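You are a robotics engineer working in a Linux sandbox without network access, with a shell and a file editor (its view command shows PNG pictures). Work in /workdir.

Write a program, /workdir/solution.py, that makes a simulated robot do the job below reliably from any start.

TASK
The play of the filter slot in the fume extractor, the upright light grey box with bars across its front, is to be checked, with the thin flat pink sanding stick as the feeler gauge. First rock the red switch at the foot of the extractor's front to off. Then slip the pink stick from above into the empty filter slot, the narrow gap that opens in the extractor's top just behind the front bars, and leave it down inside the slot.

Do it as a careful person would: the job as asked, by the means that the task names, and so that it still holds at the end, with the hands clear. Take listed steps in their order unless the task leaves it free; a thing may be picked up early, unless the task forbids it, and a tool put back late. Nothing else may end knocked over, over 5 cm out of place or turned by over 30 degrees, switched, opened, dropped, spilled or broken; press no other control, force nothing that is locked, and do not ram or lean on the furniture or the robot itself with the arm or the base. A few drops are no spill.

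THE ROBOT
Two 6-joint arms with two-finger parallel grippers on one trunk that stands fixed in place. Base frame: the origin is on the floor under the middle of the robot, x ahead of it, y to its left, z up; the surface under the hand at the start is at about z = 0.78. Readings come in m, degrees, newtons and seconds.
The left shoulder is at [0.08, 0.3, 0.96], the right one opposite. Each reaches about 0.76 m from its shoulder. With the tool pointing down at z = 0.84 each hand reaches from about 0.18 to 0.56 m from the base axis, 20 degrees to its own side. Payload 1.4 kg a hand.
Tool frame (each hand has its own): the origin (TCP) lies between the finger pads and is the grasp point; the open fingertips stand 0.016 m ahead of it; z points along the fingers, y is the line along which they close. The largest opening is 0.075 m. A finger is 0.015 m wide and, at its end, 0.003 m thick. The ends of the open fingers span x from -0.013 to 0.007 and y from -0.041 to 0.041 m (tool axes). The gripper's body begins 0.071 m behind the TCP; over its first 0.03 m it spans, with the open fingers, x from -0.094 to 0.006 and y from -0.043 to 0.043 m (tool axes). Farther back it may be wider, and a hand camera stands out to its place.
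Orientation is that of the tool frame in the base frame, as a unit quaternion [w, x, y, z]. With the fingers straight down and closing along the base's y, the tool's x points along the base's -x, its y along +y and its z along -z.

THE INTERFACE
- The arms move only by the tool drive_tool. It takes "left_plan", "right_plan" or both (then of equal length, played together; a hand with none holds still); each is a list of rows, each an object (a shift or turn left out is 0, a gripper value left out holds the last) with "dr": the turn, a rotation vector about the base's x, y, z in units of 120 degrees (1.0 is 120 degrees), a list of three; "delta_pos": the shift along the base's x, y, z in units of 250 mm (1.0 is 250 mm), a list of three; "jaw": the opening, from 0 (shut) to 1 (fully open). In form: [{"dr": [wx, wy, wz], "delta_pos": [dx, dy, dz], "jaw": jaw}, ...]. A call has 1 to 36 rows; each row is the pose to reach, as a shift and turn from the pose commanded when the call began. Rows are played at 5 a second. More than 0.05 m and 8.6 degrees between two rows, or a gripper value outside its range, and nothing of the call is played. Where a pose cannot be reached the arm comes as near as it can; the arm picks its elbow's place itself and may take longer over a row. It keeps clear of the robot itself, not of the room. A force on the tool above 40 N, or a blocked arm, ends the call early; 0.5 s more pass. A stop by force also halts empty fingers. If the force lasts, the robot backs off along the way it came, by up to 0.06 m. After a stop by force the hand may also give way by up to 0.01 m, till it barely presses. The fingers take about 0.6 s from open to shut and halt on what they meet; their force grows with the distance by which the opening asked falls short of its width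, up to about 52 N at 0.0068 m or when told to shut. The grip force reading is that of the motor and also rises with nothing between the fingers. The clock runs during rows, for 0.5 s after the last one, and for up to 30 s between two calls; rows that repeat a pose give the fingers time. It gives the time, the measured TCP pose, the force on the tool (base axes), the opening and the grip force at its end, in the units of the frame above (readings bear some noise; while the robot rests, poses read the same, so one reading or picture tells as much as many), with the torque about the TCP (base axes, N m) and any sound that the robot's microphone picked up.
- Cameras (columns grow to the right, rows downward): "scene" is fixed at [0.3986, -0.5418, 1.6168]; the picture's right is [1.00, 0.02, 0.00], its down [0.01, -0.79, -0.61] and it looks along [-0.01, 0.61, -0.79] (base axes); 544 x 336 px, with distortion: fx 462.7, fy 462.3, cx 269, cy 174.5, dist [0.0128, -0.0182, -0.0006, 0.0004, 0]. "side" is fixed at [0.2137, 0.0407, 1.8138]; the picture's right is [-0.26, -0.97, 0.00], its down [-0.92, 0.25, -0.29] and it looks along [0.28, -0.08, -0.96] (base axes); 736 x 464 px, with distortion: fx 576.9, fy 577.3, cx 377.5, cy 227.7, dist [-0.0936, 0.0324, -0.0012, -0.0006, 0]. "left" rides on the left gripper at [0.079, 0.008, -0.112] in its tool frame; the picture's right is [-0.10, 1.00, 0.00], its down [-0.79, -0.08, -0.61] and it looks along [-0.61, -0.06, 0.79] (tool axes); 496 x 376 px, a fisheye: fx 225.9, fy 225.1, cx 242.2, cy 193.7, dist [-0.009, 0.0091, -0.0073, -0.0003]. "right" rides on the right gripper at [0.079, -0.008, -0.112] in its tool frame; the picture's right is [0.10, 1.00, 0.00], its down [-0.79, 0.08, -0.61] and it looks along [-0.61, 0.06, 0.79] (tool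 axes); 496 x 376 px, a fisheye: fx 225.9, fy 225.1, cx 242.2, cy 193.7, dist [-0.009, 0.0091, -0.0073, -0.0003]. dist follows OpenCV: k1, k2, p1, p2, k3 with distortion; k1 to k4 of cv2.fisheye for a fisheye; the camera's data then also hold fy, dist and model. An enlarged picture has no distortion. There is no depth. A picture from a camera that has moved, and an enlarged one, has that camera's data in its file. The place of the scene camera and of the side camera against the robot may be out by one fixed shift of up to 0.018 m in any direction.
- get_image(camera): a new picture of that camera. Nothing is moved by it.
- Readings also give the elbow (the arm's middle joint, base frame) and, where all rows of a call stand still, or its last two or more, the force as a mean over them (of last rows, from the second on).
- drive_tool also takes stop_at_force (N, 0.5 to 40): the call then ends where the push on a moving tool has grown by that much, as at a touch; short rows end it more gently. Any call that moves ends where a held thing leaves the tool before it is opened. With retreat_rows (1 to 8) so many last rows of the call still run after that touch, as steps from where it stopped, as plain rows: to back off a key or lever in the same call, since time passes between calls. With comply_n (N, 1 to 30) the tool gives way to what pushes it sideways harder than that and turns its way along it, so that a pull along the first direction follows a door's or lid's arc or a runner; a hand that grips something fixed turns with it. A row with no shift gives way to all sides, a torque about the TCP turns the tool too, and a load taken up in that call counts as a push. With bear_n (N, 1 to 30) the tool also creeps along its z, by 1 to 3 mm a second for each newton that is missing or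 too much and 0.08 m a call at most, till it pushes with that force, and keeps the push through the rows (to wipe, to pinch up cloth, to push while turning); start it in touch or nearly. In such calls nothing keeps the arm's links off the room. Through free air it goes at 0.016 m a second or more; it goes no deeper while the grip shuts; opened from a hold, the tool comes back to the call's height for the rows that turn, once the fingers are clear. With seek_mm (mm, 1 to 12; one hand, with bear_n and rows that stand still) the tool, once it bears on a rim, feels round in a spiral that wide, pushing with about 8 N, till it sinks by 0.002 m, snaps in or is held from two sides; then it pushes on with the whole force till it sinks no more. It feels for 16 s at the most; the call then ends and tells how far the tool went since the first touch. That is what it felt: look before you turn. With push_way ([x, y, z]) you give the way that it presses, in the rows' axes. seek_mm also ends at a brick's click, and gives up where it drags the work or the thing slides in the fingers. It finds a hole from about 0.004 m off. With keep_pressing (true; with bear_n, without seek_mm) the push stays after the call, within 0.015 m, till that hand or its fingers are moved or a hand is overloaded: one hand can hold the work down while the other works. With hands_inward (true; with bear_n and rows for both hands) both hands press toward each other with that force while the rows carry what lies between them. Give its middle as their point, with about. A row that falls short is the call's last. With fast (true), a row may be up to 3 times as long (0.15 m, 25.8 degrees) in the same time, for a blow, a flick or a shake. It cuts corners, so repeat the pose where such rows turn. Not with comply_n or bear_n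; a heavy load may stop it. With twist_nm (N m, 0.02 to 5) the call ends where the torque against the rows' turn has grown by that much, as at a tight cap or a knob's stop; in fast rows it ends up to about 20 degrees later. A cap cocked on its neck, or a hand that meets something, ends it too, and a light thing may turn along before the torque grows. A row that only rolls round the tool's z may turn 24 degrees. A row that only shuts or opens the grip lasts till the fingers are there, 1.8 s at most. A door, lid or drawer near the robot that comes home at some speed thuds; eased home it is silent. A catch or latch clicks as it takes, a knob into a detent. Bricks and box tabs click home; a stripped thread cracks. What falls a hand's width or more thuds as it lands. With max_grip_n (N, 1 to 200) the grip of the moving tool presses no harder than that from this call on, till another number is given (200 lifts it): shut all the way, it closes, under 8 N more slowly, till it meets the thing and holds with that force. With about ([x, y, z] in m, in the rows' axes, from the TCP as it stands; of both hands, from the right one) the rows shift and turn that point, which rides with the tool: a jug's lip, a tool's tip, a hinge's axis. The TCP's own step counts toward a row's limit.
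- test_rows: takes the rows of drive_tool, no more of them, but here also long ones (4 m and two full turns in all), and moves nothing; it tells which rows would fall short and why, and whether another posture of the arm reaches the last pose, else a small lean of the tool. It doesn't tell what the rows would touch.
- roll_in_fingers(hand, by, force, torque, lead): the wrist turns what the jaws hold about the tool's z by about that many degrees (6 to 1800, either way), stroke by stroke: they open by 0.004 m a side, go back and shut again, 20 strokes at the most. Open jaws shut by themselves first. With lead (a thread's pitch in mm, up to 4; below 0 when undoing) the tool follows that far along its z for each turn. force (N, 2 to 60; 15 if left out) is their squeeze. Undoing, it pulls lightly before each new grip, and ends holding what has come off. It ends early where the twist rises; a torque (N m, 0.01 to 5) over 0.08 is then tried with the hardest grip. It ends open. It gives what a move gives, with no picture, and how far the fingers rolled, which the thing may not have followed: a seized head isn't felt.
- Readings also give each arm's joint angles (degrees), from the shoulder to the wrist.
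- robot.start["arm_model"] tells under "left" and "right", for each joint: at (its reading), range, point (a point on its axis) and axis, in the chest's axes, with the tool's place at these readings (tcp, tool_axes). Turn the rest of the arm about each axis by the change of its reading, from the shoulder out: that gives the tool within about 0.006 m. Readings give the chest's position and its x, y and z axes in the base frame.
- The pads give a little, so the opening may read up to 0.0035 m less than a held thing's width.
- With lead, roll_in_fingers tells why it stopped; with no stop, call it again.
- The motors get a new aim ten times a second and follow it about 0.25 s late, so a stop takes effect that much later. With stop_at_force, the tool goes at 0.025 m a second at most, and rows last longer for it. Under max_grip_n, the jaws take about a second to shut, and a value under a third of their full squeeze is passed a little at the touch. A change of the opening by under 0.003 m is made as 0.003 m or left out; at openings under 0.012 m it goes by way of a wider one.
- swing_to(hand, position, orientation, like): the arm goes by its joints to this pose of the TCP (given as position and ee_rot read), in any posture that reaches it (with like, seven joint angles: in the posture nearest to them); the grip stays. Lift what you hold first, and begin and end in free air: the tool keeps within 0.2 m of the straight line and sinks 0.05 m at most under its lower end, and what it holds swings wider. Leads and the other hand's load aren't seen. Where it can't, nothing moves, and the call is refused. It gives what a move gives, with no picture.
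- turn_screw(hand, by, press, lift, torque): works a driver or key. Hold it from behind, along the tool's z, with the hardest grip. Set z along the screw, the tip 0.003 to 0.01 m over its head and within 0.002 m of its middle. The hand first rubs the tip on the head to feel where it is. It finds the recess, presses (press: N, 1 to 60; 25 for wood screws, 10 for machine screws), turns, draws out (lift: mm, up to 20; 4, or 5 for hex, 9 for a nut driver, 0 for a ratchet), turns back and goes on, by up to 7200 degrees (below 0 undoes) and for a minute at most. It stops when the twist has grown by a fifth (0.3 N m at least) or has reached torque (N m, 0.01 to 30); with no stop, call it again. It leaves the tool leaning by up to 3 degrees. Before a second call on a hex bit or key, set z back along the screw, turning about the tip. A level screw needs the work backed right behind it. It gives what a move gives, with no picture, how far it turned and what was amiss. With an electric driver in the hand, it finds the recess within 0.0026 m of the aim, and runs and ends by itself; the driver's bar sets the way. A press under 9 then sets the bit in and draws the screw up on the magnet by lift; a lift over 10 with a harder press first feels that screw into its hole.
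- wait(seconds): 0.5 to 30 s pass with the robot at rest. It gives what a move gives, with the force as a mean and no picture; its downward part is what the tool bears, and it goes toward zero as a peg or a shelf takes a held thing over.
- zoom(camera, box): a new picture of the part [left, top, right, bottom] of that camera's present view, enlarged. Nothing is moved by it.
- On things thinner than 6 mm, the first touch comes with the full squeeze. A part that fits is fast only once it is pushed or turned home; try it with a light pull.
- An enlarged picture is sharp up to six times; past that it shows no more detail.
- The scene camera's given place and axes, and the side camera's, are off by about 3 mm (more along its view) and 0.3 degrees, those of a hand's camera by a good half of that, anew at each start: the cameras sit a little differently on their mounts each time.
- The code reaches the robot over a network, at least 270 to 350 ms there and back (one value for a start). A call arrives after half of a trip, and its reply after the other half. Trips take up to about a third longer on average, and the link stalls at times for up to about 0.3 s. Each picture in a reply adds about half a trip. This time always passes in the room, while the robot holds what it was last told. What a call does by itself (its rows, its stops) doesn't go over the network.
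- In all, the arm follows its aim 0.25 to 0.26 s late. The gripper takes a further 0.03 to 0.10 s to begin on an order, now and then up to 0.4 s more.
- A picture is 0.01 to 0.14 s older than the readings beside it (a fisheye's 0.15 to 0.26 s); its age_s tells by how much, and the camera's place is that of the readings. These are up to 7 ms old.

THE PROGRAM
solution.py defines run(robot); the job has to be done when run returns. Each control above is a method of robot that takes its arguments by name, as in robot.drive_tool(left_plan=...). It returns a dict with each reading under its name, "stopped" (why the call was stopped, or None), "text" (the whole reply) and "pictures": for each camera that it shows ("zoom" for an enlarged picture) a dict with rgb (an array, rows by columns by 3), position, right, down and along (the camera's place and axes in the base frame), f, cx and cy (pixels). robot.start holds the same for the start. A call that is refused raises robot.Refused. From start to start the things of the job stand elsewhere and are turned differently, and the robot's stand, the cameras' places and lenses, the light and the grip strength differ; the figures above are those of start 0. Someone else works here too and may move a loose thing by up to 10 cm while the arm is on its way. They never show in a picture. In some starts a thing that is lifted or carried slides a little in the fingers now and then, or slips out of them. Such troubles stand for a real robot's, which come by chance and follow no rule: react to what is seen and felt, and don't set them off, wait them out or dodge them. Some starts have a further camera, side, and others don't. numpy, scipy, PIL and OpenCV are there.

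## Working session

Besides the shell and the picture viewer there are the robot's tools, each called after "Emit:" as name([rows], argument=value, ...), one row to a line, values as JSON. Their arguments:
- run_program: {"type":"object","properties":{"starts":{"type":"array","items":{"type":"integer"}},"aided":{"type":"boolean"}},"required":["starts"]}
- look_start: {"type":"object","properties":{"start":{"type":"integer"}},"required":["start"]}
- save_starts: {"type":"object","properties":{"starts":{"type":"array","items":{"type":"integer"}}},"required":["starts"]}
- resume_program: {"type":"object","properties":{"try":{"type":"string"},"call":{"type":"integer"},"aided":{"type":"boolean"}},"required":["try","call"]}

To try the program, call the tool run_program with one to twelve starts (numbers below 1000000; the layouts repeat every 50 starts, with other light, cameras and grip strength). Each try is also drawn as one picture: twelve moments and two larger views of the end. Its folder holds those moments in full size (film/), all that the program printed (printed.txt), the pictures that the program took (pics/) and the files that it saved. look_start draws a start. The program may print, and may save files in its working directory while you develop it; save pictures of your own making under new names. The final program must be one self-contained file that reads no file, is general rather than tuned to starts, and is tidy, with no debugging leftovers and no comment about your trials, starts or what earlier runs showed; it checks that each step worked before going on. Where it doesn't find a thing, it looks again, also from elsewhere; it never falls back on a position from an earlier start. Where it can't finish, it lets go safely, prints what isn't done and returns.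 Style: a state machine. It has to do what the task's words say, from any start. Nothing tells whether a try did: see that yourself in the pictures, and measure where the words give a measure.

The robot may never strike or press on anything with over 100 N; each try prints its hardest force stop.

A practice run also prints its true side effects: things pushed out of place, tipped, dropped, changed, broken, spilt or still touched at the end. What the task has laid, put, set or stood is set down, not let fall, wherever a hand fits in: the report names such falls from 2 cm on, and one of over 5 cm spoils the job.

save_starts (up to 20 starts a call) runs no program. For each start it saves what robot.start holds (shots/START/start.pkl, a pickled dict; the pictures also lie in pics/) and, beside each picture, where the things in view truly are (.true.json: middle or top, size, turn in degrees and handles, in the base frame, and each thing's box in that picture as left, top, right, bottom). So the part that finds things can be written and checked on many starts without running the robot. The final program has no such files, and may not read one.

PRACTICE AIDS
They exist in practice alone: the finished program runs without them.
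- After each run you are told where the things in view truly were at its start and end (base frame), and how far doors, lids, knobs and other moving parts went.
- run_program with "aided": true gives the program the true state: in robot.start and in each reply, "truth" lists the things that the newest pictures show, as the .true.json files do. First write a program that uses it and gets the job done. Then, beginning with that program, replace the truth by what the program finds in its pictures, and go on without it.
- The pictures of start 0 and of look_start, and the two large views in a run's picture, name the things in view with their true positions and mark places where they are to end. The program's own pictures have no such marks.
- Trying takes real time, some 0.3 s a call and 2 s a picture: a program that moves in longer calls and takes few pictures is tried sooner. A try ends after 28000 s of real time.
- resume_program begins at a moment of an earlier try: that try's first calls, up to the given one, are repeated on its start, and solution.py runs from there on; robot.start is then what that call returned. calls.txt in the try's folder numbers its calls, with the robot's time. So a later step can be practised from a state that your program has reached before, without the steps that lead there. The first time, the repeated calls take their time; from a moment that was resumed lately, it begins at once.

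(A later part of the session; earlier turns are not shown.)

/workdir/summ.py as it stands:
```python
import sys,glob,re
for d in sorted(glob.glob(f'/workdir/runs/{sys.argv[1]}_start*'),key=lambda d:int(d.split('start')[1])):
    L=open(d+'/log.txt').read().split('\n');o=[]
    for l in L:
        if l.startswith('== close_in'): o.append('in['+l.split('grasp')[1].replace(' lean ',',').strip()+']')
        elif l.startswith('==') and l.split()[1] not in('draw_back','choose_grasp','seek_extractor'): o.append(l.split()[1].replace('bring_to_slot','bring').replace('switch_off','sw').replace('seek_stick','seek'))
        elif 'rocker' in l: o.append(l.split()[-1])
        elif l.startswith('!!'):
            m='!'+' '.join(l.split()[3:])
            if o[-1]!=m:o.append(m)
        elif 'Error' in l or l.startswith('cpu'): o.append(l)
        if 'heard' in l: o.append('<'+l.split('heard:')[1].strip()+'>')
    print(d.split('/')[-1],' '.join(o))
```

Emit:
run_program(starts=[23015,24016,25017,26019,27020,28021,29022,30023,31024,32025,33026,34027])

```text
start 23015: the program ran to its end; ended at 196 s after 137 calls; force stops 0; side effects: none; picture: runs/018_start23015/film.png
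truly, at the start (base frame, m): extractor switch middle [0.527, -0.113, 0.803], turned to 12.0 degrees (shut -12.0, open 12.0); sanding stick middle [0.541, 0.21, 0.783], turned 122.0 degrees; extractor filter slot top [0.546, -0.044, 0.824], turned -87.0 degrees; airbrush needle stop middle [0.645, 0.345, 0.939], turned to 0.0 degrees (shut 0.0, open 270.0); fume extractor cord middle [0.626, -0.172, 0.807]; sanding stick middle [0.655, -0.224, 0.783], turned -90.0 degrees; airbrush holder middle [0.677, 0.365, 0.852], turned -90.0 degrees; fume extractor middle [0.574, -0.043, 0.882], turned -87.0 degrees; sanding stick middle [0.685, -0.22, 0.783], turned -92.0 degrees; extractor rotor middle [0.587, -0.042, 0.899], turned to 0.1 degrees (shut 0.0, open 360.0); airbrush middle [0.691, 0.395, 0.908], turned -134.0 degrees; airbrush trigger middle [0.705, 0.404, 0.919], turned to -0.0 degrees (shut 0.0, open 22.0); braided air hose middle [0.675, 0.124, 0.799]; airbrush cup lid middle [0.73, 0.225, 0.785], turned -90.0 degrees; fume extractor plug middle [0.697, -0.111, 0.801], turned -83.0 degrees; pressure knob middle [0.745, -0.18, 0.916], turned to 150.0 degrees (shut 0.0, open 300.0)
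truly, at the end (base frame, m): extractor switch middle [0.527, -0.113, 0.802], turned to -12.0 degrees (shut -12.0, open 12.0); sanding stick middle [0.544, -0.025, 0.895], turned 91.0 degrees; extractor filter slot top [0.546, -0.044, 0.824], turned -87.0 degrees; airbrush needle stop middle [0.645, 0.345, 0.939], turned to 0.0 degrees (shut 0.0, open 270.0); fume extractor cord middle [0.626, -0.172, 0.807]; airbrush middle [0.691, 0.395, 0.908], turned -134.0 degrees
truly, parts that move: extractor switch turns from -12 (shut) to 12 (open) degrees: 12 at the start, -12 to 12 on the way, -12 at the end; airbrush needle stop turns from 0 (shut) to 270 (open) degrees: 0 at the start, 0 to 0 on the way, 0 at the end; extractor rotor turns from 0 (shut) to 360 (open) degrees: 0.1 at the start, 0 to 0.1 on the way, 0 at the end; airbrush trigger turns from 0 (shut) to 22 (open) degrees: -0 at the start, -0 to -0 on the way, -0 at the end; pressure knob turns from 0 (shut) to 300 (open) degrees: 150 at the start, 150 to 150 on the way, 150 at the end; tank drain lever turns from 0 (shut) to 90 (open) degrees: 0 at the start, 0 to 0 on the way, 0 at the end; compressor switch turns from -12 (shut) to 12 (open) degrees: 12 at the start, 12 to 12 on the way, 12 at the end

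start 24016: the program ran to its end; ended at 196 s after 139 calls; force stops 0; side effects: none; picture: runs/018_start24016/film.png
truly, at the start (base frame, m): extractor switch middle [0.527, -0.163, 0.803], turned to 12.0 degrees (shut -12.0, open 12.0); sanding stick middle [0.475, -0.019, 0.783], turned -78.0 degrees; extractor filter slot top [0.546, -0.094, 0.824], turned -87.0 degrees; fume extractor cord middle [0.626, -0.222, 0.807]; airbrush needle stop middle [0.645, 0.295, 0.939], turned to 0.0 degrees (shut 0.0, open 270.0); fume extractor middle [0.574, -0.093, 0.882], turned -87.0 degrees; sanding stick middle [0.655, -0.274, 0.783], turned -90.0 degrees; extractor rotor middle [0.587, -0.092, 0.899], turned to 0.1 degrees (shut 0.0, open 360.0); airbrush holder middle [0.677, 0.315, 0.852], turned -90.0 degrees; sanding stick middle [0.685, -0.27, 0.783], turned -92.0 degrees; airbrush middle [0.691, 0.345, 0.908], turned -134.0 degrees; airbrush trigger middle [0.705, 0.354, 0.919], turned to -0.0 degrees (shut 0.0, open 22.0); pressure knob middle [0.745, -0.23, 0.916], turned to 150.0 degrees (shut 0.0, open 300.0); braided air hose middle [0.675, 0.074, 0.799]; airbrush cup lid middle [0.73, 0.175, 0.785], turned -90.0 degrees; toothpick with putty middle [0.749, 0.411, 0.783], turned 59.0 degrees
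truly, at the end (base frame, m): extractor switch middle [0.527, -0.163, 0.802], turned to -12.0 degrees (shut -12.0, open 12.0); sanding stick middle [0.547, -0.04, 0.895], turned -85.0 degrees; extractor filter slot top [0.546, -0.095, 0.824], turned -87.0 degrees; airbrush needle stop middle [0.645, 0.295, 0.939], turned to 0.0 degrees (shut 0.0, open 270.0); extractor rotor middle [0.587, -0.092, 0.899], turned to 0.1 degrees (shut 0.0, open 360.0); fume extractor cord middle [0.626, -0.222, 0.807]; fume extractor middle [0.574, -0.093, 0.882], turned -87.0 degrees; airbrush middle [0.691, 0.345, 0.908], turned -134.0 degrees; airbrush trigger middle [0.705, 0.354, 0.919], turned to -0.0 degrees (shut 0.0, open 22.0)
truly, parts that move: extractor switch turns from -12 (shut) to 12 (open) degrees: 12 at the start, -12 to 12 on the way, -12 at the end; airbrush needle stop turns from 0 (shut) to 270 (open) degrees: 0 at the start, 0 to 0 on the way, 0 at the end; extractor rotor turns from 0 (shut) to 360 (open) degrees: 0.1 at the start, 0.1 to 0.1 on the way, 0.1 at the end; airbrush trigger turns from 0 (shut) to 22 (open) degrees: -0 at the start, -0 to -0 on the way, -0 at the end; pressure knob turns from 0 (shut) to 300 (open) degrees: 150 at the start, 150 to 150 on the way, 150 at the end; tank drain lever turns from 0 (shut) to 90 (open) degrees: 0 at the start, 0 to 0 on the way, 0 at the end; compressor switch turns from -12 (shut) to 12 (open) degrees: 12 at the start, 12 to 12 on the way, 12 at the end

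start 25017: the program ran to its end; ended at 198 s after 138 calls; force stops 0; side effects: none; picture: runs/018_start25017/film.png
truly, at the start (base frame, m): extractor switch middle [0.477, -0.163, 0.803], turned to 12.0 degrees (shut -12.0, open 12.0); sanding stick middle [0.463, 0.124, 0.783], turned -96.0 degrees; extractor filter slot top [0.496, -0.094, 0.824], turned -87.0 degrees; fume extractor cord middle [0.576, -0.222, 0.807]; sanding stick middle [0.605, -0.274, 0.783], turned -90.0 degrees; airbrush holder middle [0.627, 0.315, 0.852], turned -90.0 degrees; fume extractor middle [0.524, -0.093, 0.882], turned -87.0 degrees; extractor rotor middle [0.537, -0.092, 0.899], turned to 0.1 degrees (shut 0.0, open 360.0); airbrush middle [0.641, 0.345, 0.908], turned -134.0 degrees; sanding stick middle [0.635, -0.27, 0.783], turned -92.0 degrees; airbrush trigger middle [0.655, 0.354, 0.919], turned to -0.0 degrees (shut 0.0, open 22.0); fume extractor plug middle [0.647, -0.161, 0.801], turned -83.0 degrees; pressure knob middle [0.695, -0.23, 0.916], turned to 150.0 degrees (shut 0.0, open 300.0); airbrush cup lid middle [0.68, 0.175, 0.785], turned -90.0 degrees; braided air hose middle [0.625, 0.074, 0.799]; toothpick with putty middle [0.699, 0.411, 0.783], turned 59.0 degrees
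truly, at the end (base frame, m): extractor switch middle [0.477, -0.163, 0.802], turned to -12.0 degrees (shut -12.0, open 12.0); sanding stick middle [0.494, -0.073, 0.895], turned -71.0 degrees; extractor filter slot top [0.496, -0.094, 0.824], turned -87.0 degrees; airbrush needle stop middle [0.595, 0.295, 0.939], turned to 0.0 degrees (shut 0.0, open 270.0); fume extractor cord middle [0.576, -0.222, 0.807]; extractor rotor middle [0.537, -0.092, 0.899], turned to 0.0 degrees (shut 0.0, open 360.0); fume extractor middle [0.524, -0.093, 0.882], turned -87.0 degrees; airbrush middle [0.641, 0.345, 0.908], turned -134.0 degrees; airbrush trigger middle [0.655, 0.354, 0.919], turned to -0.0 degrees (shut 0.0, open 22.0); sanding stick middle [0.605, -0.274, 0.783], turned -90.0 degrees; airbrush holder middle [0.627, 0.315, 0.852], turned -90.0 degrees; sanding stick middle [0.635, -0.27, 0.783], turned -92.0 degrees
truly, parts that move: extractor switch turns from -12 (shut) to 12 (open) degrees: 12 at the start, -12 to 12 on the way, -12 at the end; extractor rotor turns from 0 (shut) to 360 (open) degrees: 0.1 at the start, 0 to 0.1 on the way, 0 at the end; airbrush trigger turns from 0 (shut) to 22 (open) degrees: -0 at the start, -0 to -0 on the way, -0 at the end; pressure knob turns from 0 (shut) to 300 (open) degrees: 150 at the start, 150 to 150 on the way, 150 at the end; tank drain lever turns from 0 (shut) to 90 (open) degrees: 0 at the start, 0 to 0 on the way, 0 at the end; compressor switch turns from -12 (shut) to 12 (open) degrees: 12 at the start, 12 to 12 on the way, 12 at the end; airbrush needle stop turns from 0 (shut) to 270 (open) degrees: 0 at the start, 0 to 0 on the way, 0 at the end

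start 26019: the program ran to its end; ended at 161 s after 106 calls; force stops 0; side effects: none; picture: runs/018_start26019/film.png
truly, at the start (base frame, m): extractor switch middle [0.477, -0.163, 0.803], turned to 12.0 degrees (shut -12.0, open 12.0); sanding stick middle [0.46, 0.14, 0.783], turned -133.0 degrees; extractor filter slot top [0.496, -0.094, 0.824], turned -87.0 degrees; airbrush needle stop middle [0.595, 0.295, 0.939], turned to 0.0 degrees (shut 0.0, open 270.0); fume extractor cord middle [0.576, -0.222, 0.807]; sanding stick middle [0.605, -0.274, 0.783], turned -90.0 degrees; airbrush holder middle [0.627, 0.315, 0.852], turned -90.0 degrees; fume extractor middle [0.524, -0.093, 0.882], turned -87.0 degrees; extractor rotor middle [0.537, -0.092, 0.899], turned to 0.1 degrees (shut 0.0, open 360.0); sanding stick middle [0.635, -0.27, 0.783], turned -92.0 degrees; airbrush middle [0.641, 0.345, 0.908], turned -134.0 degrees; fume extractor plug middle [0.647, -0.161, 0.801], turned -83.0 degrees; pressure knob middle [0.695, -0.23, 0.916], turned to 150.0 degrees (shut 0.0, open 300.0); airbrush cup lid middle [0.68, 0.175, 0.785], turned -90.0 degrees; braided air hose middle [0.625, 0.074, 0.799]; toothpick with putty middle [0.699, 0.411, 0.783], turned 59.0 degrees
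truly, at the end (base frame, m): extractor switch middle [0.477, -0.163, 0.802], turned to -12.0 degrees (shut -12.0, open 12.0); sanding stick middle [0.494, -0.06, 0.895], turned 91.0 degrees; extractor filter slot top [0.496, -0.094, 0.824], turned -87.0 degrees; airbrush needle stop middle [0.595, 0.295, 0.939], turned to 0.0 degrees (shut 0.0, open 270.0); fume extractor cord middle [0.576, -0.222, 0.807]; airbrush middle [0.641, 0.345, 0.908], turned -134.0 degrees; airbrush trigger middle [0.655, 0.354, 0.919], turned to -0.0 degrees (shut 0.0, open 22.0); extractor rotor middle [0.537, -0.092, 0.899], turned to 0.1 degrees (shut 0.0, open 360.0); fume extractor middle [0.524, -0.093, 0.882], turned -87.0 degrees; sanding stick middle [0.605, -0.274, 0.783], turned -90.0 degrees; airbrush holder middle [0.627, 0.315, 0.852], turned -90.0 degrees; sanding stick middle [0.635, -0.27, 0.783], turned -92.0 degrees
truly, parts that move: extractor switch turns from -12 (shut) to 12 (open) degrees: 12 at the start, -12 to 12 on the way, -12 at the end; airbrush needle stop turns from 0 (shut) to 270 (open) degrees: 0 at the start, 0 to 0 on the way, 0 at the end; extractor rotor turns from 0 (shut) to 360 (open) degrees: 0.1 at the start, 0.1 to 0.1 on the way, 0.1 at the end; pressure knob turns from 0 (shut) to 300 (open) degrees: 150 at the start, 150 to 150 on the way, 150 at the end; tank drain lever turns from 0 (shut) to 90 (open) degrees: 0 at the start, 0 to 0 on the way, 0 at the end; compressor switch turns from -12 (shut) to 12 (open) degrees: 12 at the start, 12 to 12 on the way, 12 at the end; airbrush trigger turns from 0 (shut) to 22 (open) degrees: -0 at the start, -0 to -0 on the way, -0 at the end

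start 27020: the program ran to its end; ended at 203 s after 142 calls; force stops 0; side effects: none; picture: runs/018_start27020/film.png
truly, at the start (base frame, m): extractor switch middle [0.527, -0.163, 0.803], turned to 12.0 degrees (shut -12.0, open 12.0); sanding stick middle [0.494, 0.194, 0.783], turned -40.0 degrees; extractor filter slot top [0.546, -0.094, 0.824], turned -87.0 degrees; airbrush needle stop middle [0.645, 0.295, 0.939], turned to 0.0 degrees (shut 0.0, open 270.0); fume extractor cord middle [0.626, -0.222, 0.807]; sanding stick middle [0.655, -0.274, 0.783], turned -90.0 degrees; fume extractor middle [0.574, -0.093, 0.882], turned -87.0 degrees; extractor rotor middle [0.587, -0.092, 0.899], turned to 0.1 degrees (shut 0.0, open 360.0); airbrush holder middle [0.677, 0.315, 0.852], turned -90.0 degrees; sanding stick middle [0.685, -0.27, 0.783], turned -92.0 degrees; airbrush middle [0.691, 0.345, 0.908], turned -134.0 degrees; airbrush trigger middle [0.705, 0.354, 0.919], turned to -0.0 degrees (shut 0.0, open 22.0); fume extractor plug middle [0.697, -0.161, 0.801], turned -83.0 degrees; pressure knob middle [0.745, -0.23, 0.916], turned to 150.0 degrees (shut 0.0, open 300.0); braided air hose middle [0.675, 0.074, 0.799]; airbrush cup lid middle [0.73, 0.175, 0.785], turned -90.0 degrees
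truly, at the end (base frame, m): extractor switch middle [0.527, -0.163, 0.802], turned to -12.0 degrees (shut -12.0, open 12.0); sanding stick middle [0.543, -0.045, 0.895], turned -85.0 degrees; extractor filter slot top [0.546, -0.094, 0.824], turned -87.0 degrees; airbrush needle stop middle [0.645, 0.295, 0.939], turned to 0.0 degrees (shut 0.0, open 270.0); extractor rotor middle [0.587, -0.092, 0.899], turned to 0.0 degrees (shut 0.0, open 360.0); fume extractor cord middle [0.626, -0.222, 0.807]; fume extractor middle [0.574, -0.093, 0.882], turned -87.0 degrees; airbrush middle [0.691, 0.345, 0.908], turned -134.0 degrees; airbrush trigger middle [0.705, 0.354, 0.919], turned to -0.0 degrees (shut 0.0, open 22.0)
truly, parts that move: extractor switch turns from -12 (shut) to 12 (open) degrees: 12 at the start, -12 to 12 on the way, -12 at the end; airbrush needle stop turns from 0 (shut) to 270 (open) degrees: 0 at the start, 0 to 0 on the way, 0 at the end; extractor rotor turns from 0 (shut) to 360 (open) degrees: 0.1 at the start, 0 to 0.1 on the way, 0 at the end; airbrush trigger turns from 0 (shut) to 22 (open) degrees: -0 at the start, -0 to -0 on the way, -0 at the end; pressure knob turns from 0 (shut) to 300 (open) degrees: 150 at the start, 150 to 150 on the way, 150 at the end; tank drain lever turns from 0 (shut) to 90 (open) degrees: 0 at the start, 0 to 0 on the way, 0 at the end; compressor switch turns from -12 (shut) to 12 (open) degrees: 12 at the start, 12 to 12 on the way, 12 at the end

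start 28021: the program ran to its end; ended at 205 s after 138 calls; force stops 0; side effects: none; picture: runs/018_start28021/film.png
truly, at the start (base frame, m): extractor switch middle [0.527, -0.113, 0.803], turned to 12.0 degrees (shut -12.0, open 12.0); sanding stick middle [0.493, 0.258, 0.783], turned 178.0 degrees; extractor filter slot top [0.546, -0.044, 0.824], turned -87.0 degrees; fume extractor cord middle [0.626, -0.172, 0.807]; sanding stick middle [0.655, -0.224, 0.783], turned -90.0 degrees; airbrush holder middle [0.677, 0.365, 0.852], turned -90.0 degrees; sanding stick middle [0.685, -0.22, 0.783], turned -92.0 degrees; fume extractor middle [0.574, -0.043, 0.882], turned -87.0 degrees; extractor rotor middle [0.587, -0.042, 0.899], turned to 0.1 degrees (shut 0.0, open 360.0); airbrush middle [0.691, 0.395, 0.908], turned -134.0 degrees; braided air hose middle [0.675, 0.124, 0.799]; airbrush cup lid middle [0.73, 0.225, 0.785], turned -90.0 degrees; fume extractor plug middle [0.697, -0.111, 0.801], turned -83.0 degrees; pressure knob middle [0.745, -0.18, 0.916], turned to 150.0 degrees (shut 0.0, open 300.0); tank drain lever middle [0.798, -0.258, 0.864], turned to 0.0 degrees (shut 0.0, open 90.0); sponge middle [0.79, -0.34, 0.796]
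truly, at the end (base frame, m): extractor switch middle [0.527, -0.113, 0.802], turned to -12.0 degrees (shut -12.0, open 12.0); sanding stick middle [0.543, -0.026, 0.895], turned 94.0 degrees; extractor filter slot top [0.546, -0.044, 0.824], turned -87.0 degrees; airbrush needle stop middle [0.645, 0.345, 0.939], turned to 0.0 degrees (shut 0.0, open 270.0); fume extractor cord middle [0.626, -0.172, 0.807]
truly, parts that move: extractor switch turns from -12 (shut) to 12 (open) degrees: 12 at the start, -12 to 12 on the way, -12 at the end; extractor rotor turns from 0 (shut) to 360 (open) degrees: 0.1 at the start, 0 to 0.1 on the way, 0 at the end; pressure knob turns from 0 (shut) to 300 (open) degrees: 150 at the start, 150 to 150 on the way, 150 at the end; tank drain lever turns from 0 (shut) to 90 (open) degrees: 0 at the start, 0 to 0 on the way, 0 at the end; compressor switch turns from -12 (shut) to 12 (open) degrees: 12 at the start, 12 to 12 on the way, 12 at the end; airbrush trigger turns from 0 (shut) to 22 (open) degrees: -0 at the start, -0 to -0 on the way, -0 at the end; airbrush needle stop turns from 0 (shut) to 270 (open) degrees: 0 at the start, 0 to 0 on the way, 0 at the end

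start 29022: the program ran to its end; ended at 160 s after 109 calls; force stops 0; side effects: none; picture: runs/018_start29022/film.png
truly, at the start (base frame, m): extractor switch middle [0.477, -0.163, 0.803], turned to 12.0 degrees (shut -12.0, open 12.0); sanding stick middle [0.424, 0.209, 0.783], turned -122.0 degrees; extractor filter slot top [0.496, -0.094, 0.824], turned -87.0 degrees; airbrush needle stop middle [0.595, 0.295, 0.939], turned to 0.0 degrees (shut 0.0, open 270.0); fume extractor cord middle [0.576, -0.222, 0.807]; sanding stick middle [0.605, -0.274, 0.783], turned -90.0 degrees; airbrush holder middle [0.627, 0.315, 0.852], turned -90.0 degrees; fume extractor middle [0.524, -0.093, 0.882], turned -87.0 degrees; extractor rotor middle [0.537, -0.092, 0.899], turned to 0.1 degrees (shut 0.0, open 360.0); airbrush middle [0.641, 0.345, 0.908], turned -134.0 degrees; sanding stick middle [0.635, -0.27, 0.783], turned -92.0 degrees; fume extractor plug middle [0.647, -0.161, 0.801], turned -83.0 degrees; pressure knob middle [0.695, -0.23, 0.916], turned to 150.0 degrees (shut 0.0, open 300.0); airbrush cup lid middle [0.68, 0.175, 0.785], turned -90.0 degrees; braided air hose middle [0.625, 0.074, 0.799]; tank drain lever middle [0.748, -0.308, 0.864], turned to 0.0 degrees (shut 0.0, open 90.0)
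truly, at the end (base frame, m): extractor switch middle [0.477, -0.163, 0.802], turned to -12.0 degrees (shut -12.0, open 12.0); sanding stick middle [0.494, -0.058, 0.895], turned 93.0 degrees; extractor filter slot top [0.496, -0.094, 0.824], turned -87.0 degrees; airbrush needle stop middle [0.595, 0.295, 0.939], turned to 0.0 degrees (shut 0.0, open 270.0); airbrush middle [0.641, 0.345, 0.908], turned -134.0 degrees; airbrush trigger middle [0.655, 0.354, 0.919], turned to -0.0 degrees (shut 0.0, open 22.0); fume extractor cord middle [0.576, -0.222, 0.807]; airbrush holder middle [0.627, 0.315, 0.852], turned -90.0 degrees; extractor rotor middle [0.537, -0.092, 0.899], turned to 0.0 degrees (shut 0.0, open 360.0); fume extractor middle [0.524, -0.093, 0.882], turned -87.0 degrees; sanding stick middle [0.605, -0.274, 0.783], turned -90.0 degrees; sanding stick middle [0.635, -0.27, 0.783], turned -92.0 degrees
truly, parts that move: extractor switch turns from -12 (shut) to 12 (open) degrees: 12 at the start, -12 to 12 on the way, -12 at the end; airbrush needle stop turns from 0 (shut) to 270 (open) degrees: 0 at the start, 0 to 0 on the way, 0 at the end; extractor rotor turns from 0 (shut) to 360 (open) degrees: 0.1 at the start, 0 to 0.1 on the way, 0 at the end; pressure knob turns from 0 (shut) to 300 (open) degrees: 150 at the start, 150 to 150 on the way, 150 at the end; tank drain lever turns from 0 (shut) to 90 (open) degrees: 0 at the start, 0 to 0 on the way, 0 at the end; compressor switch turns from -12 (shut) to 12 (open) degrees: 12 at the start, 12 to 12 on the way, 12 at the end; airbrush trigger turns from 0 (shut) to 22 (open) degrees: -0 at the start, -0 to -0 on the way, -0 at the end

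start 30023: the program ran to its end; ended at 220 s after 146 calls; force stops 0; side effects: none; picture: runs/018_start30023/film.png
truly, at the start (base frame, m): extractor switch middle [0.477, -0.163, 0.803], turned to 12.0 degrees (shut -12.0, open 12.0); sanding stick middle [0.477, 0.195, 0.783], turned -111.0 degrees; extractor filter slot top [0.496, -0.094, 0.824], turned -87.0 degrees; airbrush needle stop middle [0.595, 0.295, 0.939], turned to 0.0 degrees (shut 0.0, open 270.0); fume extractor cord middle [0.576, -0.222, 0.807]; sanding stick middle [0.605, -0.274, 0.783], turned -90.0 degrees; airbrush holder middle [0.627, 0.315, 0.852], turned -90.0 degrees; fume extractor middle [0.524, -0.093, 0.882], turned -87.0 degrees; extractor rotor middle [0.537, -0.092, 0.899], turned to 0.1 degrees (shut 0.0, open 360.0); sanding stick middle [0.635, -0.27, 0.783], turned -92.0 degrees; airbrush middle [0.641, 0.345, 0.908], turned -134.0 degrees; fume extractor plug middle [0.647, -0.161, 0.801], turned -83.0 degrees; pressure knob middle [0.695, -0.23, 0.916], turned to 150.0 degrees (shut 0.0, open 300.0); airbrush cup lid middle [0.68, 0.175, 0.785], turned -90.0 degrees; braided air hose middle [0.625, 0.074, 0.799]; tank drain lever middle [0.748, -0.308, 0.864], turned to 0.0 degrees (shut 0.0, open 90.0)
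truly, at the end (base frame, m): extractor switch middle [0.477, -0.163, 0.802], turned to -12.0 degrees (shut -12.0, open 12.0); sanding stick middle [0.496, -0.072, 0.895], turned -88.0 degrees; extractor filter slot top [0.496, -0.094, 0.824], turned -87.0 degrees; airbrush needle stop middle [0.595, 0.295, 0.939], turned to 0.0 degrees (shut 0.0, open 270.0); fume extractor cord middle [0.576, -0.222, 0.807]; extractor rotor middle [0.537, -0.092, 0.899], turned to 0.1 degrees (shut 0.0, open 360.0); airbrush middle [0.641, 0.345, 0.908], turned -134.0 degrees; airbrush trigger middle [0.655, 0.354, 0.919], turned to -0.0 degrees (shut 0.0, open 22.0); fume extractor middle [0.524, -0.093, 0.882], turned -87.0 degrees; sanding stick middle [0.605, -0.274, 0.783], turned -90.0 degrees; airbrush holder middle [0.627, 0.315, 0.852], turned -90.0 degrees; sanding stick middle [0.635, -0.27, 0.783], turned -92.0 degrees
truly, parts that move: extractor switch turns from -12 (shut) to 12 (open) degrees: 12 at the start, -12 to 12 on the way, -12 at the end; airbrush needle stop turns from 0 (shut) to 270 (open) degrees: 0 at the start, 0 to 0 on the way, 0 at the end; extractor rotor turns from 0 (shut) to 360 (open) degrees: 0.1 at the start, 0.1 to 0.1 on the way, 0.1 at the end; pressure knob turns from 0 (shut) to 300 (open) degrees: 150 at the start, 150 to 150 on the way, 150 at the end; tank drain lever turns from 0 (shut) to 90 (open) degrees: 0 at the start, 0 to 0 on the way, 0 at the end; compressor switch turns from -12 (shut) to 12 (open) degrees: 12 at the start, 12 to 12 on the way, 12 at the end; airbrush trigger turns from 0 (shut) to 22 (open) degrees: -0 at the start, -0 to -0 on the way, -0 at the end

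start 31024: the program ran to its end; ended at 200 s after 135 calls; force stops 0; side effects: none; picture: runs/018_start31024/film.png
truly, at the start (base frame, m): extractor switch middle [0.427, -0.163, 0.803], turned to 12.0 degrees (shut -12.0, open 12.0); sanding stick middle [0.405, 0.124, 0.783], turned 70.0 degrees; extractor filter slot top [0.446, -0.094, 0.824], turned -87.0 degrees; fume extractor cord middle [0.526, -0.222, 0.807]; sanding stick middle [0.555, -0.274, 0.783], turned -90.0 degrees; airbrush holder middle [0.577, 0.315, 0.852], turned -90.0 degrees; airbrush middle [0.591, 0.345, 0.908], turned -134.0 degrees; sanding stick middle [0.585, -0.27, 0.783], turned -92.0 degrees; airbrush trigger middle [0.605, 0.354, 0.919], turned to -0.0 degrees (shut 0.0, open 22.0); fume extractor middle [0.474, -0.093, 0.882], turned -87.0 degrees; extractor rotor middle [0.487, -0.092, 0.899], turned to 0.1 degrees (shut 0.0, open 360.0); fume extractor plug middle [0.597, -0.161, 0.801], turned -83.0 degrees; pressure knob middle [0.645, -0.23, 0.916], turned to 150.0 degrees (shut 0.0, open 300.0); airbrush cup lid middle [0.63, 0.175, 0.785], turned -90.0 degrees; braided air hose middle [0.575, 0.074, 0.799]; tank drain lever middle [0.698, -0.308, 0.864], turned to 0.0 degrees (shut 0.0, open 90.0)
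truly, at the end (base frame, m): extractor switch middle [0.427, -0.163, 0.802], turned to -12.0 degrees (shut -12.0, open 12.0); sanding stick middle [0.446, -0.072, 0.895], turned 87.0 degrees; extractor filter slot top [0.446, -0.094, 0.824], turned -87.0 degrees; airbrush needle stop middle [0.545, 0.295, 0.939], turned to 0.0 degrees (shut 0.0, open 270.0); airbrush middle [0.591, 0.345, 0.908], turned -134.0 degrees; airbrush trigger middle [0.605, 0.354, 0.919], turned to -0.0 degrees (shut 0.0, open 22.0); fume extractor cord middle [0.526, -0.222, 0.807]; extractor rotor middle [0.487, -0.092, 0.899], turned to 0.1 degrees (shut 0.0, open 360.0); fume extractor middle [0.474, -0.093, 0.882], turned -87.0 degrees; sanding stick middle [0.555, -0.274, 0.783], turned -90.0 degrees; airbrush holder middle [0.577, 0.315, 0.852], turned -90.0 degrees; sanding stick middle [0.585, -0.27, 0.783], turned -92.0 degrees; pressure knob middle [0.645, -0.23, 0.916], turned to 150.0 degrees (shut 0.0, open 300.0); fume extractor plug middle [0.597, -0.161, 0.801], turned -83.0 degrees; model stowage box middle [0.56, 0.6, 0.79], turned -80.0 degrees; toothpick with putty middle [0.649, 0.411, 0.783], turned 59.0 degrees
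truly, parts that move: extractor switch turns from -12 (shut) to 12 (open) degrees: 12 at the start, -12 to 12 on the way, -12 at the end; airbrush trigger turns from 0 (shut) to 22 (open) degrees: -0 at the start, -0 to -0 on the way, -0 at the end; extractor rotor turns from 0 (shut) to 360 (open) degrees: 0.1 at the start, 0.1 to 0.1 on the way, 0.1 at the end; pressure knob turns from 0 (shut) to 300 (open) degrees: 150 at the start, 150 to 150 on the way, 150 at the end; tank drain lever turns from 0 (shut) to 90 (open) degrees: 0 at the start, 0 to 0 on the way, 0 at the end; compressor switch turns from -12 (shut) to 12 (open) degrees: 12 at the start, 12 to 12 on the way, 12 at the end; airbrush needle stop turns from 0 (shut) to 270 (open) degrees: 0 at the start, 0 to 0 on the way, 0 at the end

start 32025: the program ran to its end; ended at 198 s after 135 calls; force stops 0; side effects: none; picture: runs/018_start32025/film.png
truly, at the start (base frame, m): extractor switch middle [0.427, -0.163, 0.803], turned to 12.0 degrees (shut -12.0, open 12.0); sanding stick middle [0.434, 0.187, 0.783], turned 79.0 degrees; extractor filter slot top [0.446, -0.094, 0.824], turned -87.0 degrees; airbrush needle stop middle [0.545, 0.295, 0.939], turned to 0.0 degrees (shut 0.0, open 270.0); fume extractor cord middle [0.526, -0.222, 0.807]; sanding stick middle [0.555, -0.274, 0.783], turned -90.0 degrees; airbrush holder middle [0.577, 0.315, 0.852], turned -90.0 degrees; airbrush middle [0.591, 0.345, 0.908], turned -134.0 degrees; sanding stick middle [0.585, -0.27, 0.783], turned -92.0 degrees; fume extractor middle [0.474, -0.093, 0.882], turned -87.0 degrees; extractor rotor middle [0.487, -0.092, 0.899], turned to 0.1 degrees (shut 0.0, open 360.0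); fume extractor plug middle [0.597, -0.161, 0.801], turned -83.0 degrees; pressure knob middle [0.645, -0.23, 0.916], turned to 150.0 degrees (shut 0.0, open 300.0); airbrush cup lid middle [0.63, 0.175, 0.785], turned -90.0 degrees; braided air hose middle [0.575, 0.074, 0.799]; tank drain lever middle [0.698, -0.308, 0.864], turned to 0.0 degrees (shut 0.0, open 90.0)
truly, at the end (base frame, m): extractor switch middle [0.427, -0.163, 0.802], turned to -12.0 degrees (shut -12.0, open 12.0); sanding stick middle [0.443, -0.076, 0.895], turned 92.0 degrees; extractor filter slot top [0.446, -0.094, 0.824], turned -87.0 degrees; airbrush needle stop middle [0.545, 0.295, 0.939], turned to 0.0 degrees (shut 0.0, open 270.0); fume extractor cord middle [0.526, -0.222, 0.807]; extractor rotor middle [0.487, -0.092, 0.899], turned to 0.1 degrees (shut 0.0, open 360.0); airbrush middle [0.591, 0.345, 0.908], turned -134.0 degrees; airbrush trigger middle [0.605, 0.354, 0.919], turned to -0.0 degrees (shut 0.0, open 22.0); fume extractor middle [0.474, -0.093, 0.882], turned -87.0 degrees; sanding stick middle [0.555, -0.274, 0.783], turned -90.0 degrees; airbrush holder middle [0.577, 0.315, 0.852], turned -90.0 degrees; sanding stick middle [0.585, -0.27, 0.783], turned -92.0 degrees; pressure knob middle [0.645, -0.23, 0.916], turned to 150.0 degrees (shut 0.0, open 300.0); fume extractor plug middle [0.597, -0.161, 0.801], turned -83.0 degrees
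truly, parts that move: extractor switch turns from -12 (shut) to 12 (open) degrees: 12 at the start, -12 to 12 on the way, -12 at the end; airbrush needle stop turns from 0 (shut) to 270 (open) degrees: 0 at the start, 0 to 0 on the way, 0 at the end; extractor rotor turns from 0 (shut) to 360 (open) degrees: 0.1 at the start, 0.1 to 0.1 on the way, 0.1 at the end; pressure knob turns from 0 (shut) to 300 (open) degrees: 150 at the start, 150 to 150 on the way, 150 at the end; tank drain lever turns from 0 (shut) to 90 (open) degrees: 0 at the start, 0 to 0 on the way, 0 at the end; compressor switch turns from -12 (shut) to 12 (open) degrees: 12 at the start, 12 to 12 on the way, 12 at the end; airbrush trigger turns from 0 (shut) to 22 (open) degrees: -0 at the start, -0 to -0 on the way, -0 at the end

start 33026: the program ran to its end; ended at 201 s after 132 calls; force stops 0; side effects: none; picture: runs/018_start33026/film.png
truly, at the start (base frame, m): extractor switch middle [0.477, -0.113, 0.803], turned to 12.0 degrees (shut -12.0, open 12.0); sanding stick middle [0.423, 0.137, 0.783], turned -39.0 degrees; extractor filter slot top [0.496, -0.044, 0.824], turned -87.0 degrees; airbrush needle stop middle [0.595, 0.345, 0.939], turned to 0.0 degrees (shut 0.0, open 270.0); fume extractor cord middle [0.576, -0.172, 0.807]; sanding stick middle [0.605, -0.224, 0.783], turned -90.0 degrees; airbrush holder middle [0.627, 0.365, 0.852], turned -90.0 degrees; sanding stick middle [0.635, -0.22, 0.783], turned -92.0 degrees; airbrush middle [0.641, 0.395, 0.908], turned -134.0 degrees; airbrush trigger middle [0.655, 0.404, 0.919], turned to -0.0 degrees (shut 0.0, open 22.0); fume extractor middle [0.524, -0.043, 0.882], turned -87.0 degrees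; extractor rotor middle [0.537, -0.042, 0.899], turned to 0.1 degrees (shut 0.0, open 360.0); braided air hose middle [0.625, 0.124, 0.799]; airbrush cup lid middle [0.68, 0.225, 0.785], turned -90.0 degrees; fume extractor plug middle [0.647, -0.111, 0.801], turned -83.0 degrees; pressure knob middle [0.695, -0.18, 0.916], turned to 150.0 degrees (shut 0.0, open 300.0)
truly, at the end (base frame, m): extractor switch middle [0.477, -0.113, 0.802], turned to -12.0 degrees (shut -12.0, open 12.0); sanding stick middle [0.495, -0.027, 0.895], turned -88.0 degrees; extractor filter slot top [0.496, -0.044, 0.824], turned -87.0 degrees; airbrush needle stop middle [0.595, 0.345, 0.939], turned to 0.0 degrees (shut 0.0, open 270.0); airbrush middle [0.641, 0.395, 0.908], turned -134.0 degrees; airbrush trigger middle [0.655, 0.404, 0.919], turned to -0.0 degrees (shut 0.0, open 22.0); airbrush holder middle [0.627, 0.365, 0.852], turned -90.0 degrees; fume extractor cord middle [0.576, -0.172, 0.807]; sanding stick middle [0.605, -0.224, 0.783], turned -90.0 degrees; extractor rotor middle [0.537, -0.042, 0.899], turned to 0.1 degrees (shut 0.0, open 360.0); fume extractor middle [0.524, -0.043, 0.882], turned -87.0 degrees
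truly, parts that move: extractor switch turns from -12 (shut) to 12 (open) degrees: 12 at the start, -12 to 12 on the way, -12 at the end; airbrush needle stop turns from 0 (shut) to 270 (open) degrees: 0 at the start, 0 to 0 on the way, 0 at the end; airbrush trigger turns from 0 (shut) to 22 (open) degrees: -0 at the start, -0 to -0 on the way, -0 at the end; extractor rotor turns from 0 (shut) to 360 (open) degrees: 0.1 at the start, 0.1 to 0.1 on the way, 0.1 at the end; pressure knob turns from 0 (shut) to 300 (open) degrees: 150 at the start, 150 to 150 on the way, 150 at the end; tank drain lever turns from 0 (shut) to 90 (open) degrees: 0 at the start, 0 to 0 on the way, 0 at the end; compressor switch turns from -12 (shut) to 12 (open) degrees: 12 at the start, 12 to 12 on the way, 12 at the end

start 34027: the program ran to its end; ended at 208 s after 142 calls; force stops 0; side effects: none; picture: runs/018_start34027/film.png
truly, at the start (base frame, m): extractor switch middle [0.477, -0.113, 0.803], turned to 12.0 degrees (shut -12.0, open 12.0); sanding stick middle [0.444, 0.11, 0.783], turned 166.0 degrees; extractor filter slot top [0.496, -0.044, 0.824], turned -87.0 degrees; fume extractor cord middle [0.576, -0.172, 0.807]; sanding stick middle [0.605, -0.224, 0.783], turned -90.0 degrees; airbrush holder middle [0.627, 0.365, 0.852], turned -90.0 degrees; sanding stick middle [0.635, -0.22, 0.783], turned -92.0 degrees; airbrush middle [0.641, 0.395, 0.908], turned -134.0 degrees; airbrush trigger middle [0.655, 0.404, 0.919], turned to -0.0 degrees (shut 0.0, open 22.0); fume extractor middle [0.524, -0.043, 0.882], turned -87.0 degrees; extractor rotor middle [0.537, -0.042, 0.899], turned to 0.1 degrees (shut 0.0, open 360.0);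 braided air hose middle [0.625, 0.124, 0.799]; airbrush cup lid middle [0.68, 0.225, 0.785], turned -90.0 degrees; pressure knob middle [0.695, -0.18, 0.916], turned to 150.0 degrees (shut 0.0, open 300.0); fume extractor plug middle [0.647, -0.111, 0.801], turned -83.0 degrees; spring cover plate middle [0.732, 0.221, 0.844], turned -90.0 degrees
truly, at the end (base frame, m): extractor switch middle [0.477, -0.114, 0.802], turned to -12.0 degrees (shut -12.0, open 12.0); sanding stick middle [0.492, -0.026, 0.895], turned 94.0 degrees; extractor filter slot top [0.496, -0.045, 0.824], turned -87.0 degrees; airbrush needle stop middle [0.595, 0.345, 0.939], turned to 0.0 degrees (shut 0.0, open 270.0); airbrush middle [0.641, 0.395, 0.908], turned -134.0 degrees; fume extractor cord middle [0.576, -0.172, 0.807]; airbrush holder middle [0.627, 0.365, 0.852], turned -90.0 degrees; sanding stick middle [0.605, -0.224, 0.783], turned -90.0 degrees; extractor rotor middle [0.538, -0.042, 0.899], turned to 0.1 degrees (shut 0.0, open 360.0); fume extractor middle [0.524, -0.043, 0.882], turned -87.0 degrees
truly, parts that move: extractor switch turns from -12 (shut) to 12 (open) degrees: 12 at the start, -12 to 12 on the way, -12 at the end; airbrush trigger turns from 0 (shut) to 22 (open) degrees: -0 at the start, -0 to -0 on the way, -0 at the end; extractor rotor turns from 0 (shut) to 360 (open) degrees: 0.1 at the start, 0.1 to 0.1 on the way, 0.1 at the end; pressure knob turns from 0 (shut) to 300 (open) degrees: 150 at the start, 150 to 150 on the way, 150 at the end; tank drain lever turns from 0 (shut) to 90 (open) degrees: 0 at the start, 0 to 0 on the way, 0 at the end; compressor switch turns from -12 (shut) to 12 (open) degrees: 12 at the start, 12 to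 12 on the way, 12 at the end; airbrush needle stop turns from 0 (shut) to 270 (open) degrees: 0 at the start, 0 to 0 on the way, 0 at the end
```

```bash
cd /workdir && python3 summ.py 018; for f in runs/018_*/printed.txt; do echo "== $f"; cat $f | head -20; done; wc -l src/*.py; cat build.sh
```

```text
018_start23015 sw 11 <click> -8 seek in[0,-15 shift] take lay_handy in[-58,15 direct] take bring lower let_go check -7 finish cpu 13
018_start24016 sw 11 <click> -8 seek in[58,-40 shift] take lay_handy in[-58,15 direct] take bring lower let_go check -9 finish cpu 14
018_start25017 sw 11 <click> -8 seek in[0,-15 shift] take lay_handy in[-58,15 direct] take bring lower let_go check -9 finish cpu 12
018_start26019 sw 11 <click> -8 seek in[-58,15 direct] take bring lower let_go check -8 finish cpu 12
018_start27020 sw 11 <click> -8 seek in[0,0 shift] take lay_handy in[-58,15 direct] take bring lower let_go check -8 finish cpu 13
018_start28021 sw 11 <click> -8 seek in[0,-15 shift] take lay_handy in[-58,15 direct] take bring lower let_go check -7 finish cpu 19
018_start29022 sw 11 <click> -8 seek in[-58,15 direct] take bring lower let_go check -9 finish cpu 12
018_start30023 sw 11 <click> -9 seek in[0,0 shift] take lay_handy in[-58,15 direct] take bring lower let_go check -8 finish cpu 18
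018_start31024 sw 11 <click> -9 seek in[0,0 shift] take lay_handy in[-58,15 direct] take bring lower let_go check -8 finish cpu 20
018_start32025 sw 11 <click> -8 seek in[0,0 shift] take lay_handy in[-58,15 direct] take bring lower let_go check -8 finish cpu 13
018_start33026 sw 11 <click> -8 seek in[0,-30 shift] take lay_handy in[-58,15 direct] take bring lower let_go check -8 finish cpu 14
018_start34027 sw 11 <click> -8 seek in[20,-40 shift] take lay_handy in[-58,15 direct] take bring lower let_go check -8 finish cpu 15
== runs/018_start23015/printed.txt
== runs/018_start24016/printed.txt
== runs/018_start25017/printed.txt
== runs/018_start26019/printed.txt
== runs/018_start27020/printed.txt
== runs/018_start28021/printed.txt
== runs/018_start29022/printed.txt
== runs/018_start30023/printed.txt
== runs/018_start31024/printed.txt
== runs/018_start32025/printed.txt
== runs/018_start33026/printed.txt
== runs/018_start34027/printed.txt
   90 src/a_geom.py
  122 src/c_view.py
  174 src/d_fit.py
   43 src/e_things.py
  218 src/f_find.py
  168 src/g_arm.py
   82 src/h_room.py
  108 src/i_plan.py
  374 src/j_job.py
 1379 total
#!/bin/bash
# usage: build.sh [tail.py]
cat src/[a-w]_*.py $@ > solution.py
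python3 -m py_compile solution.py && wc -l solution.py
```

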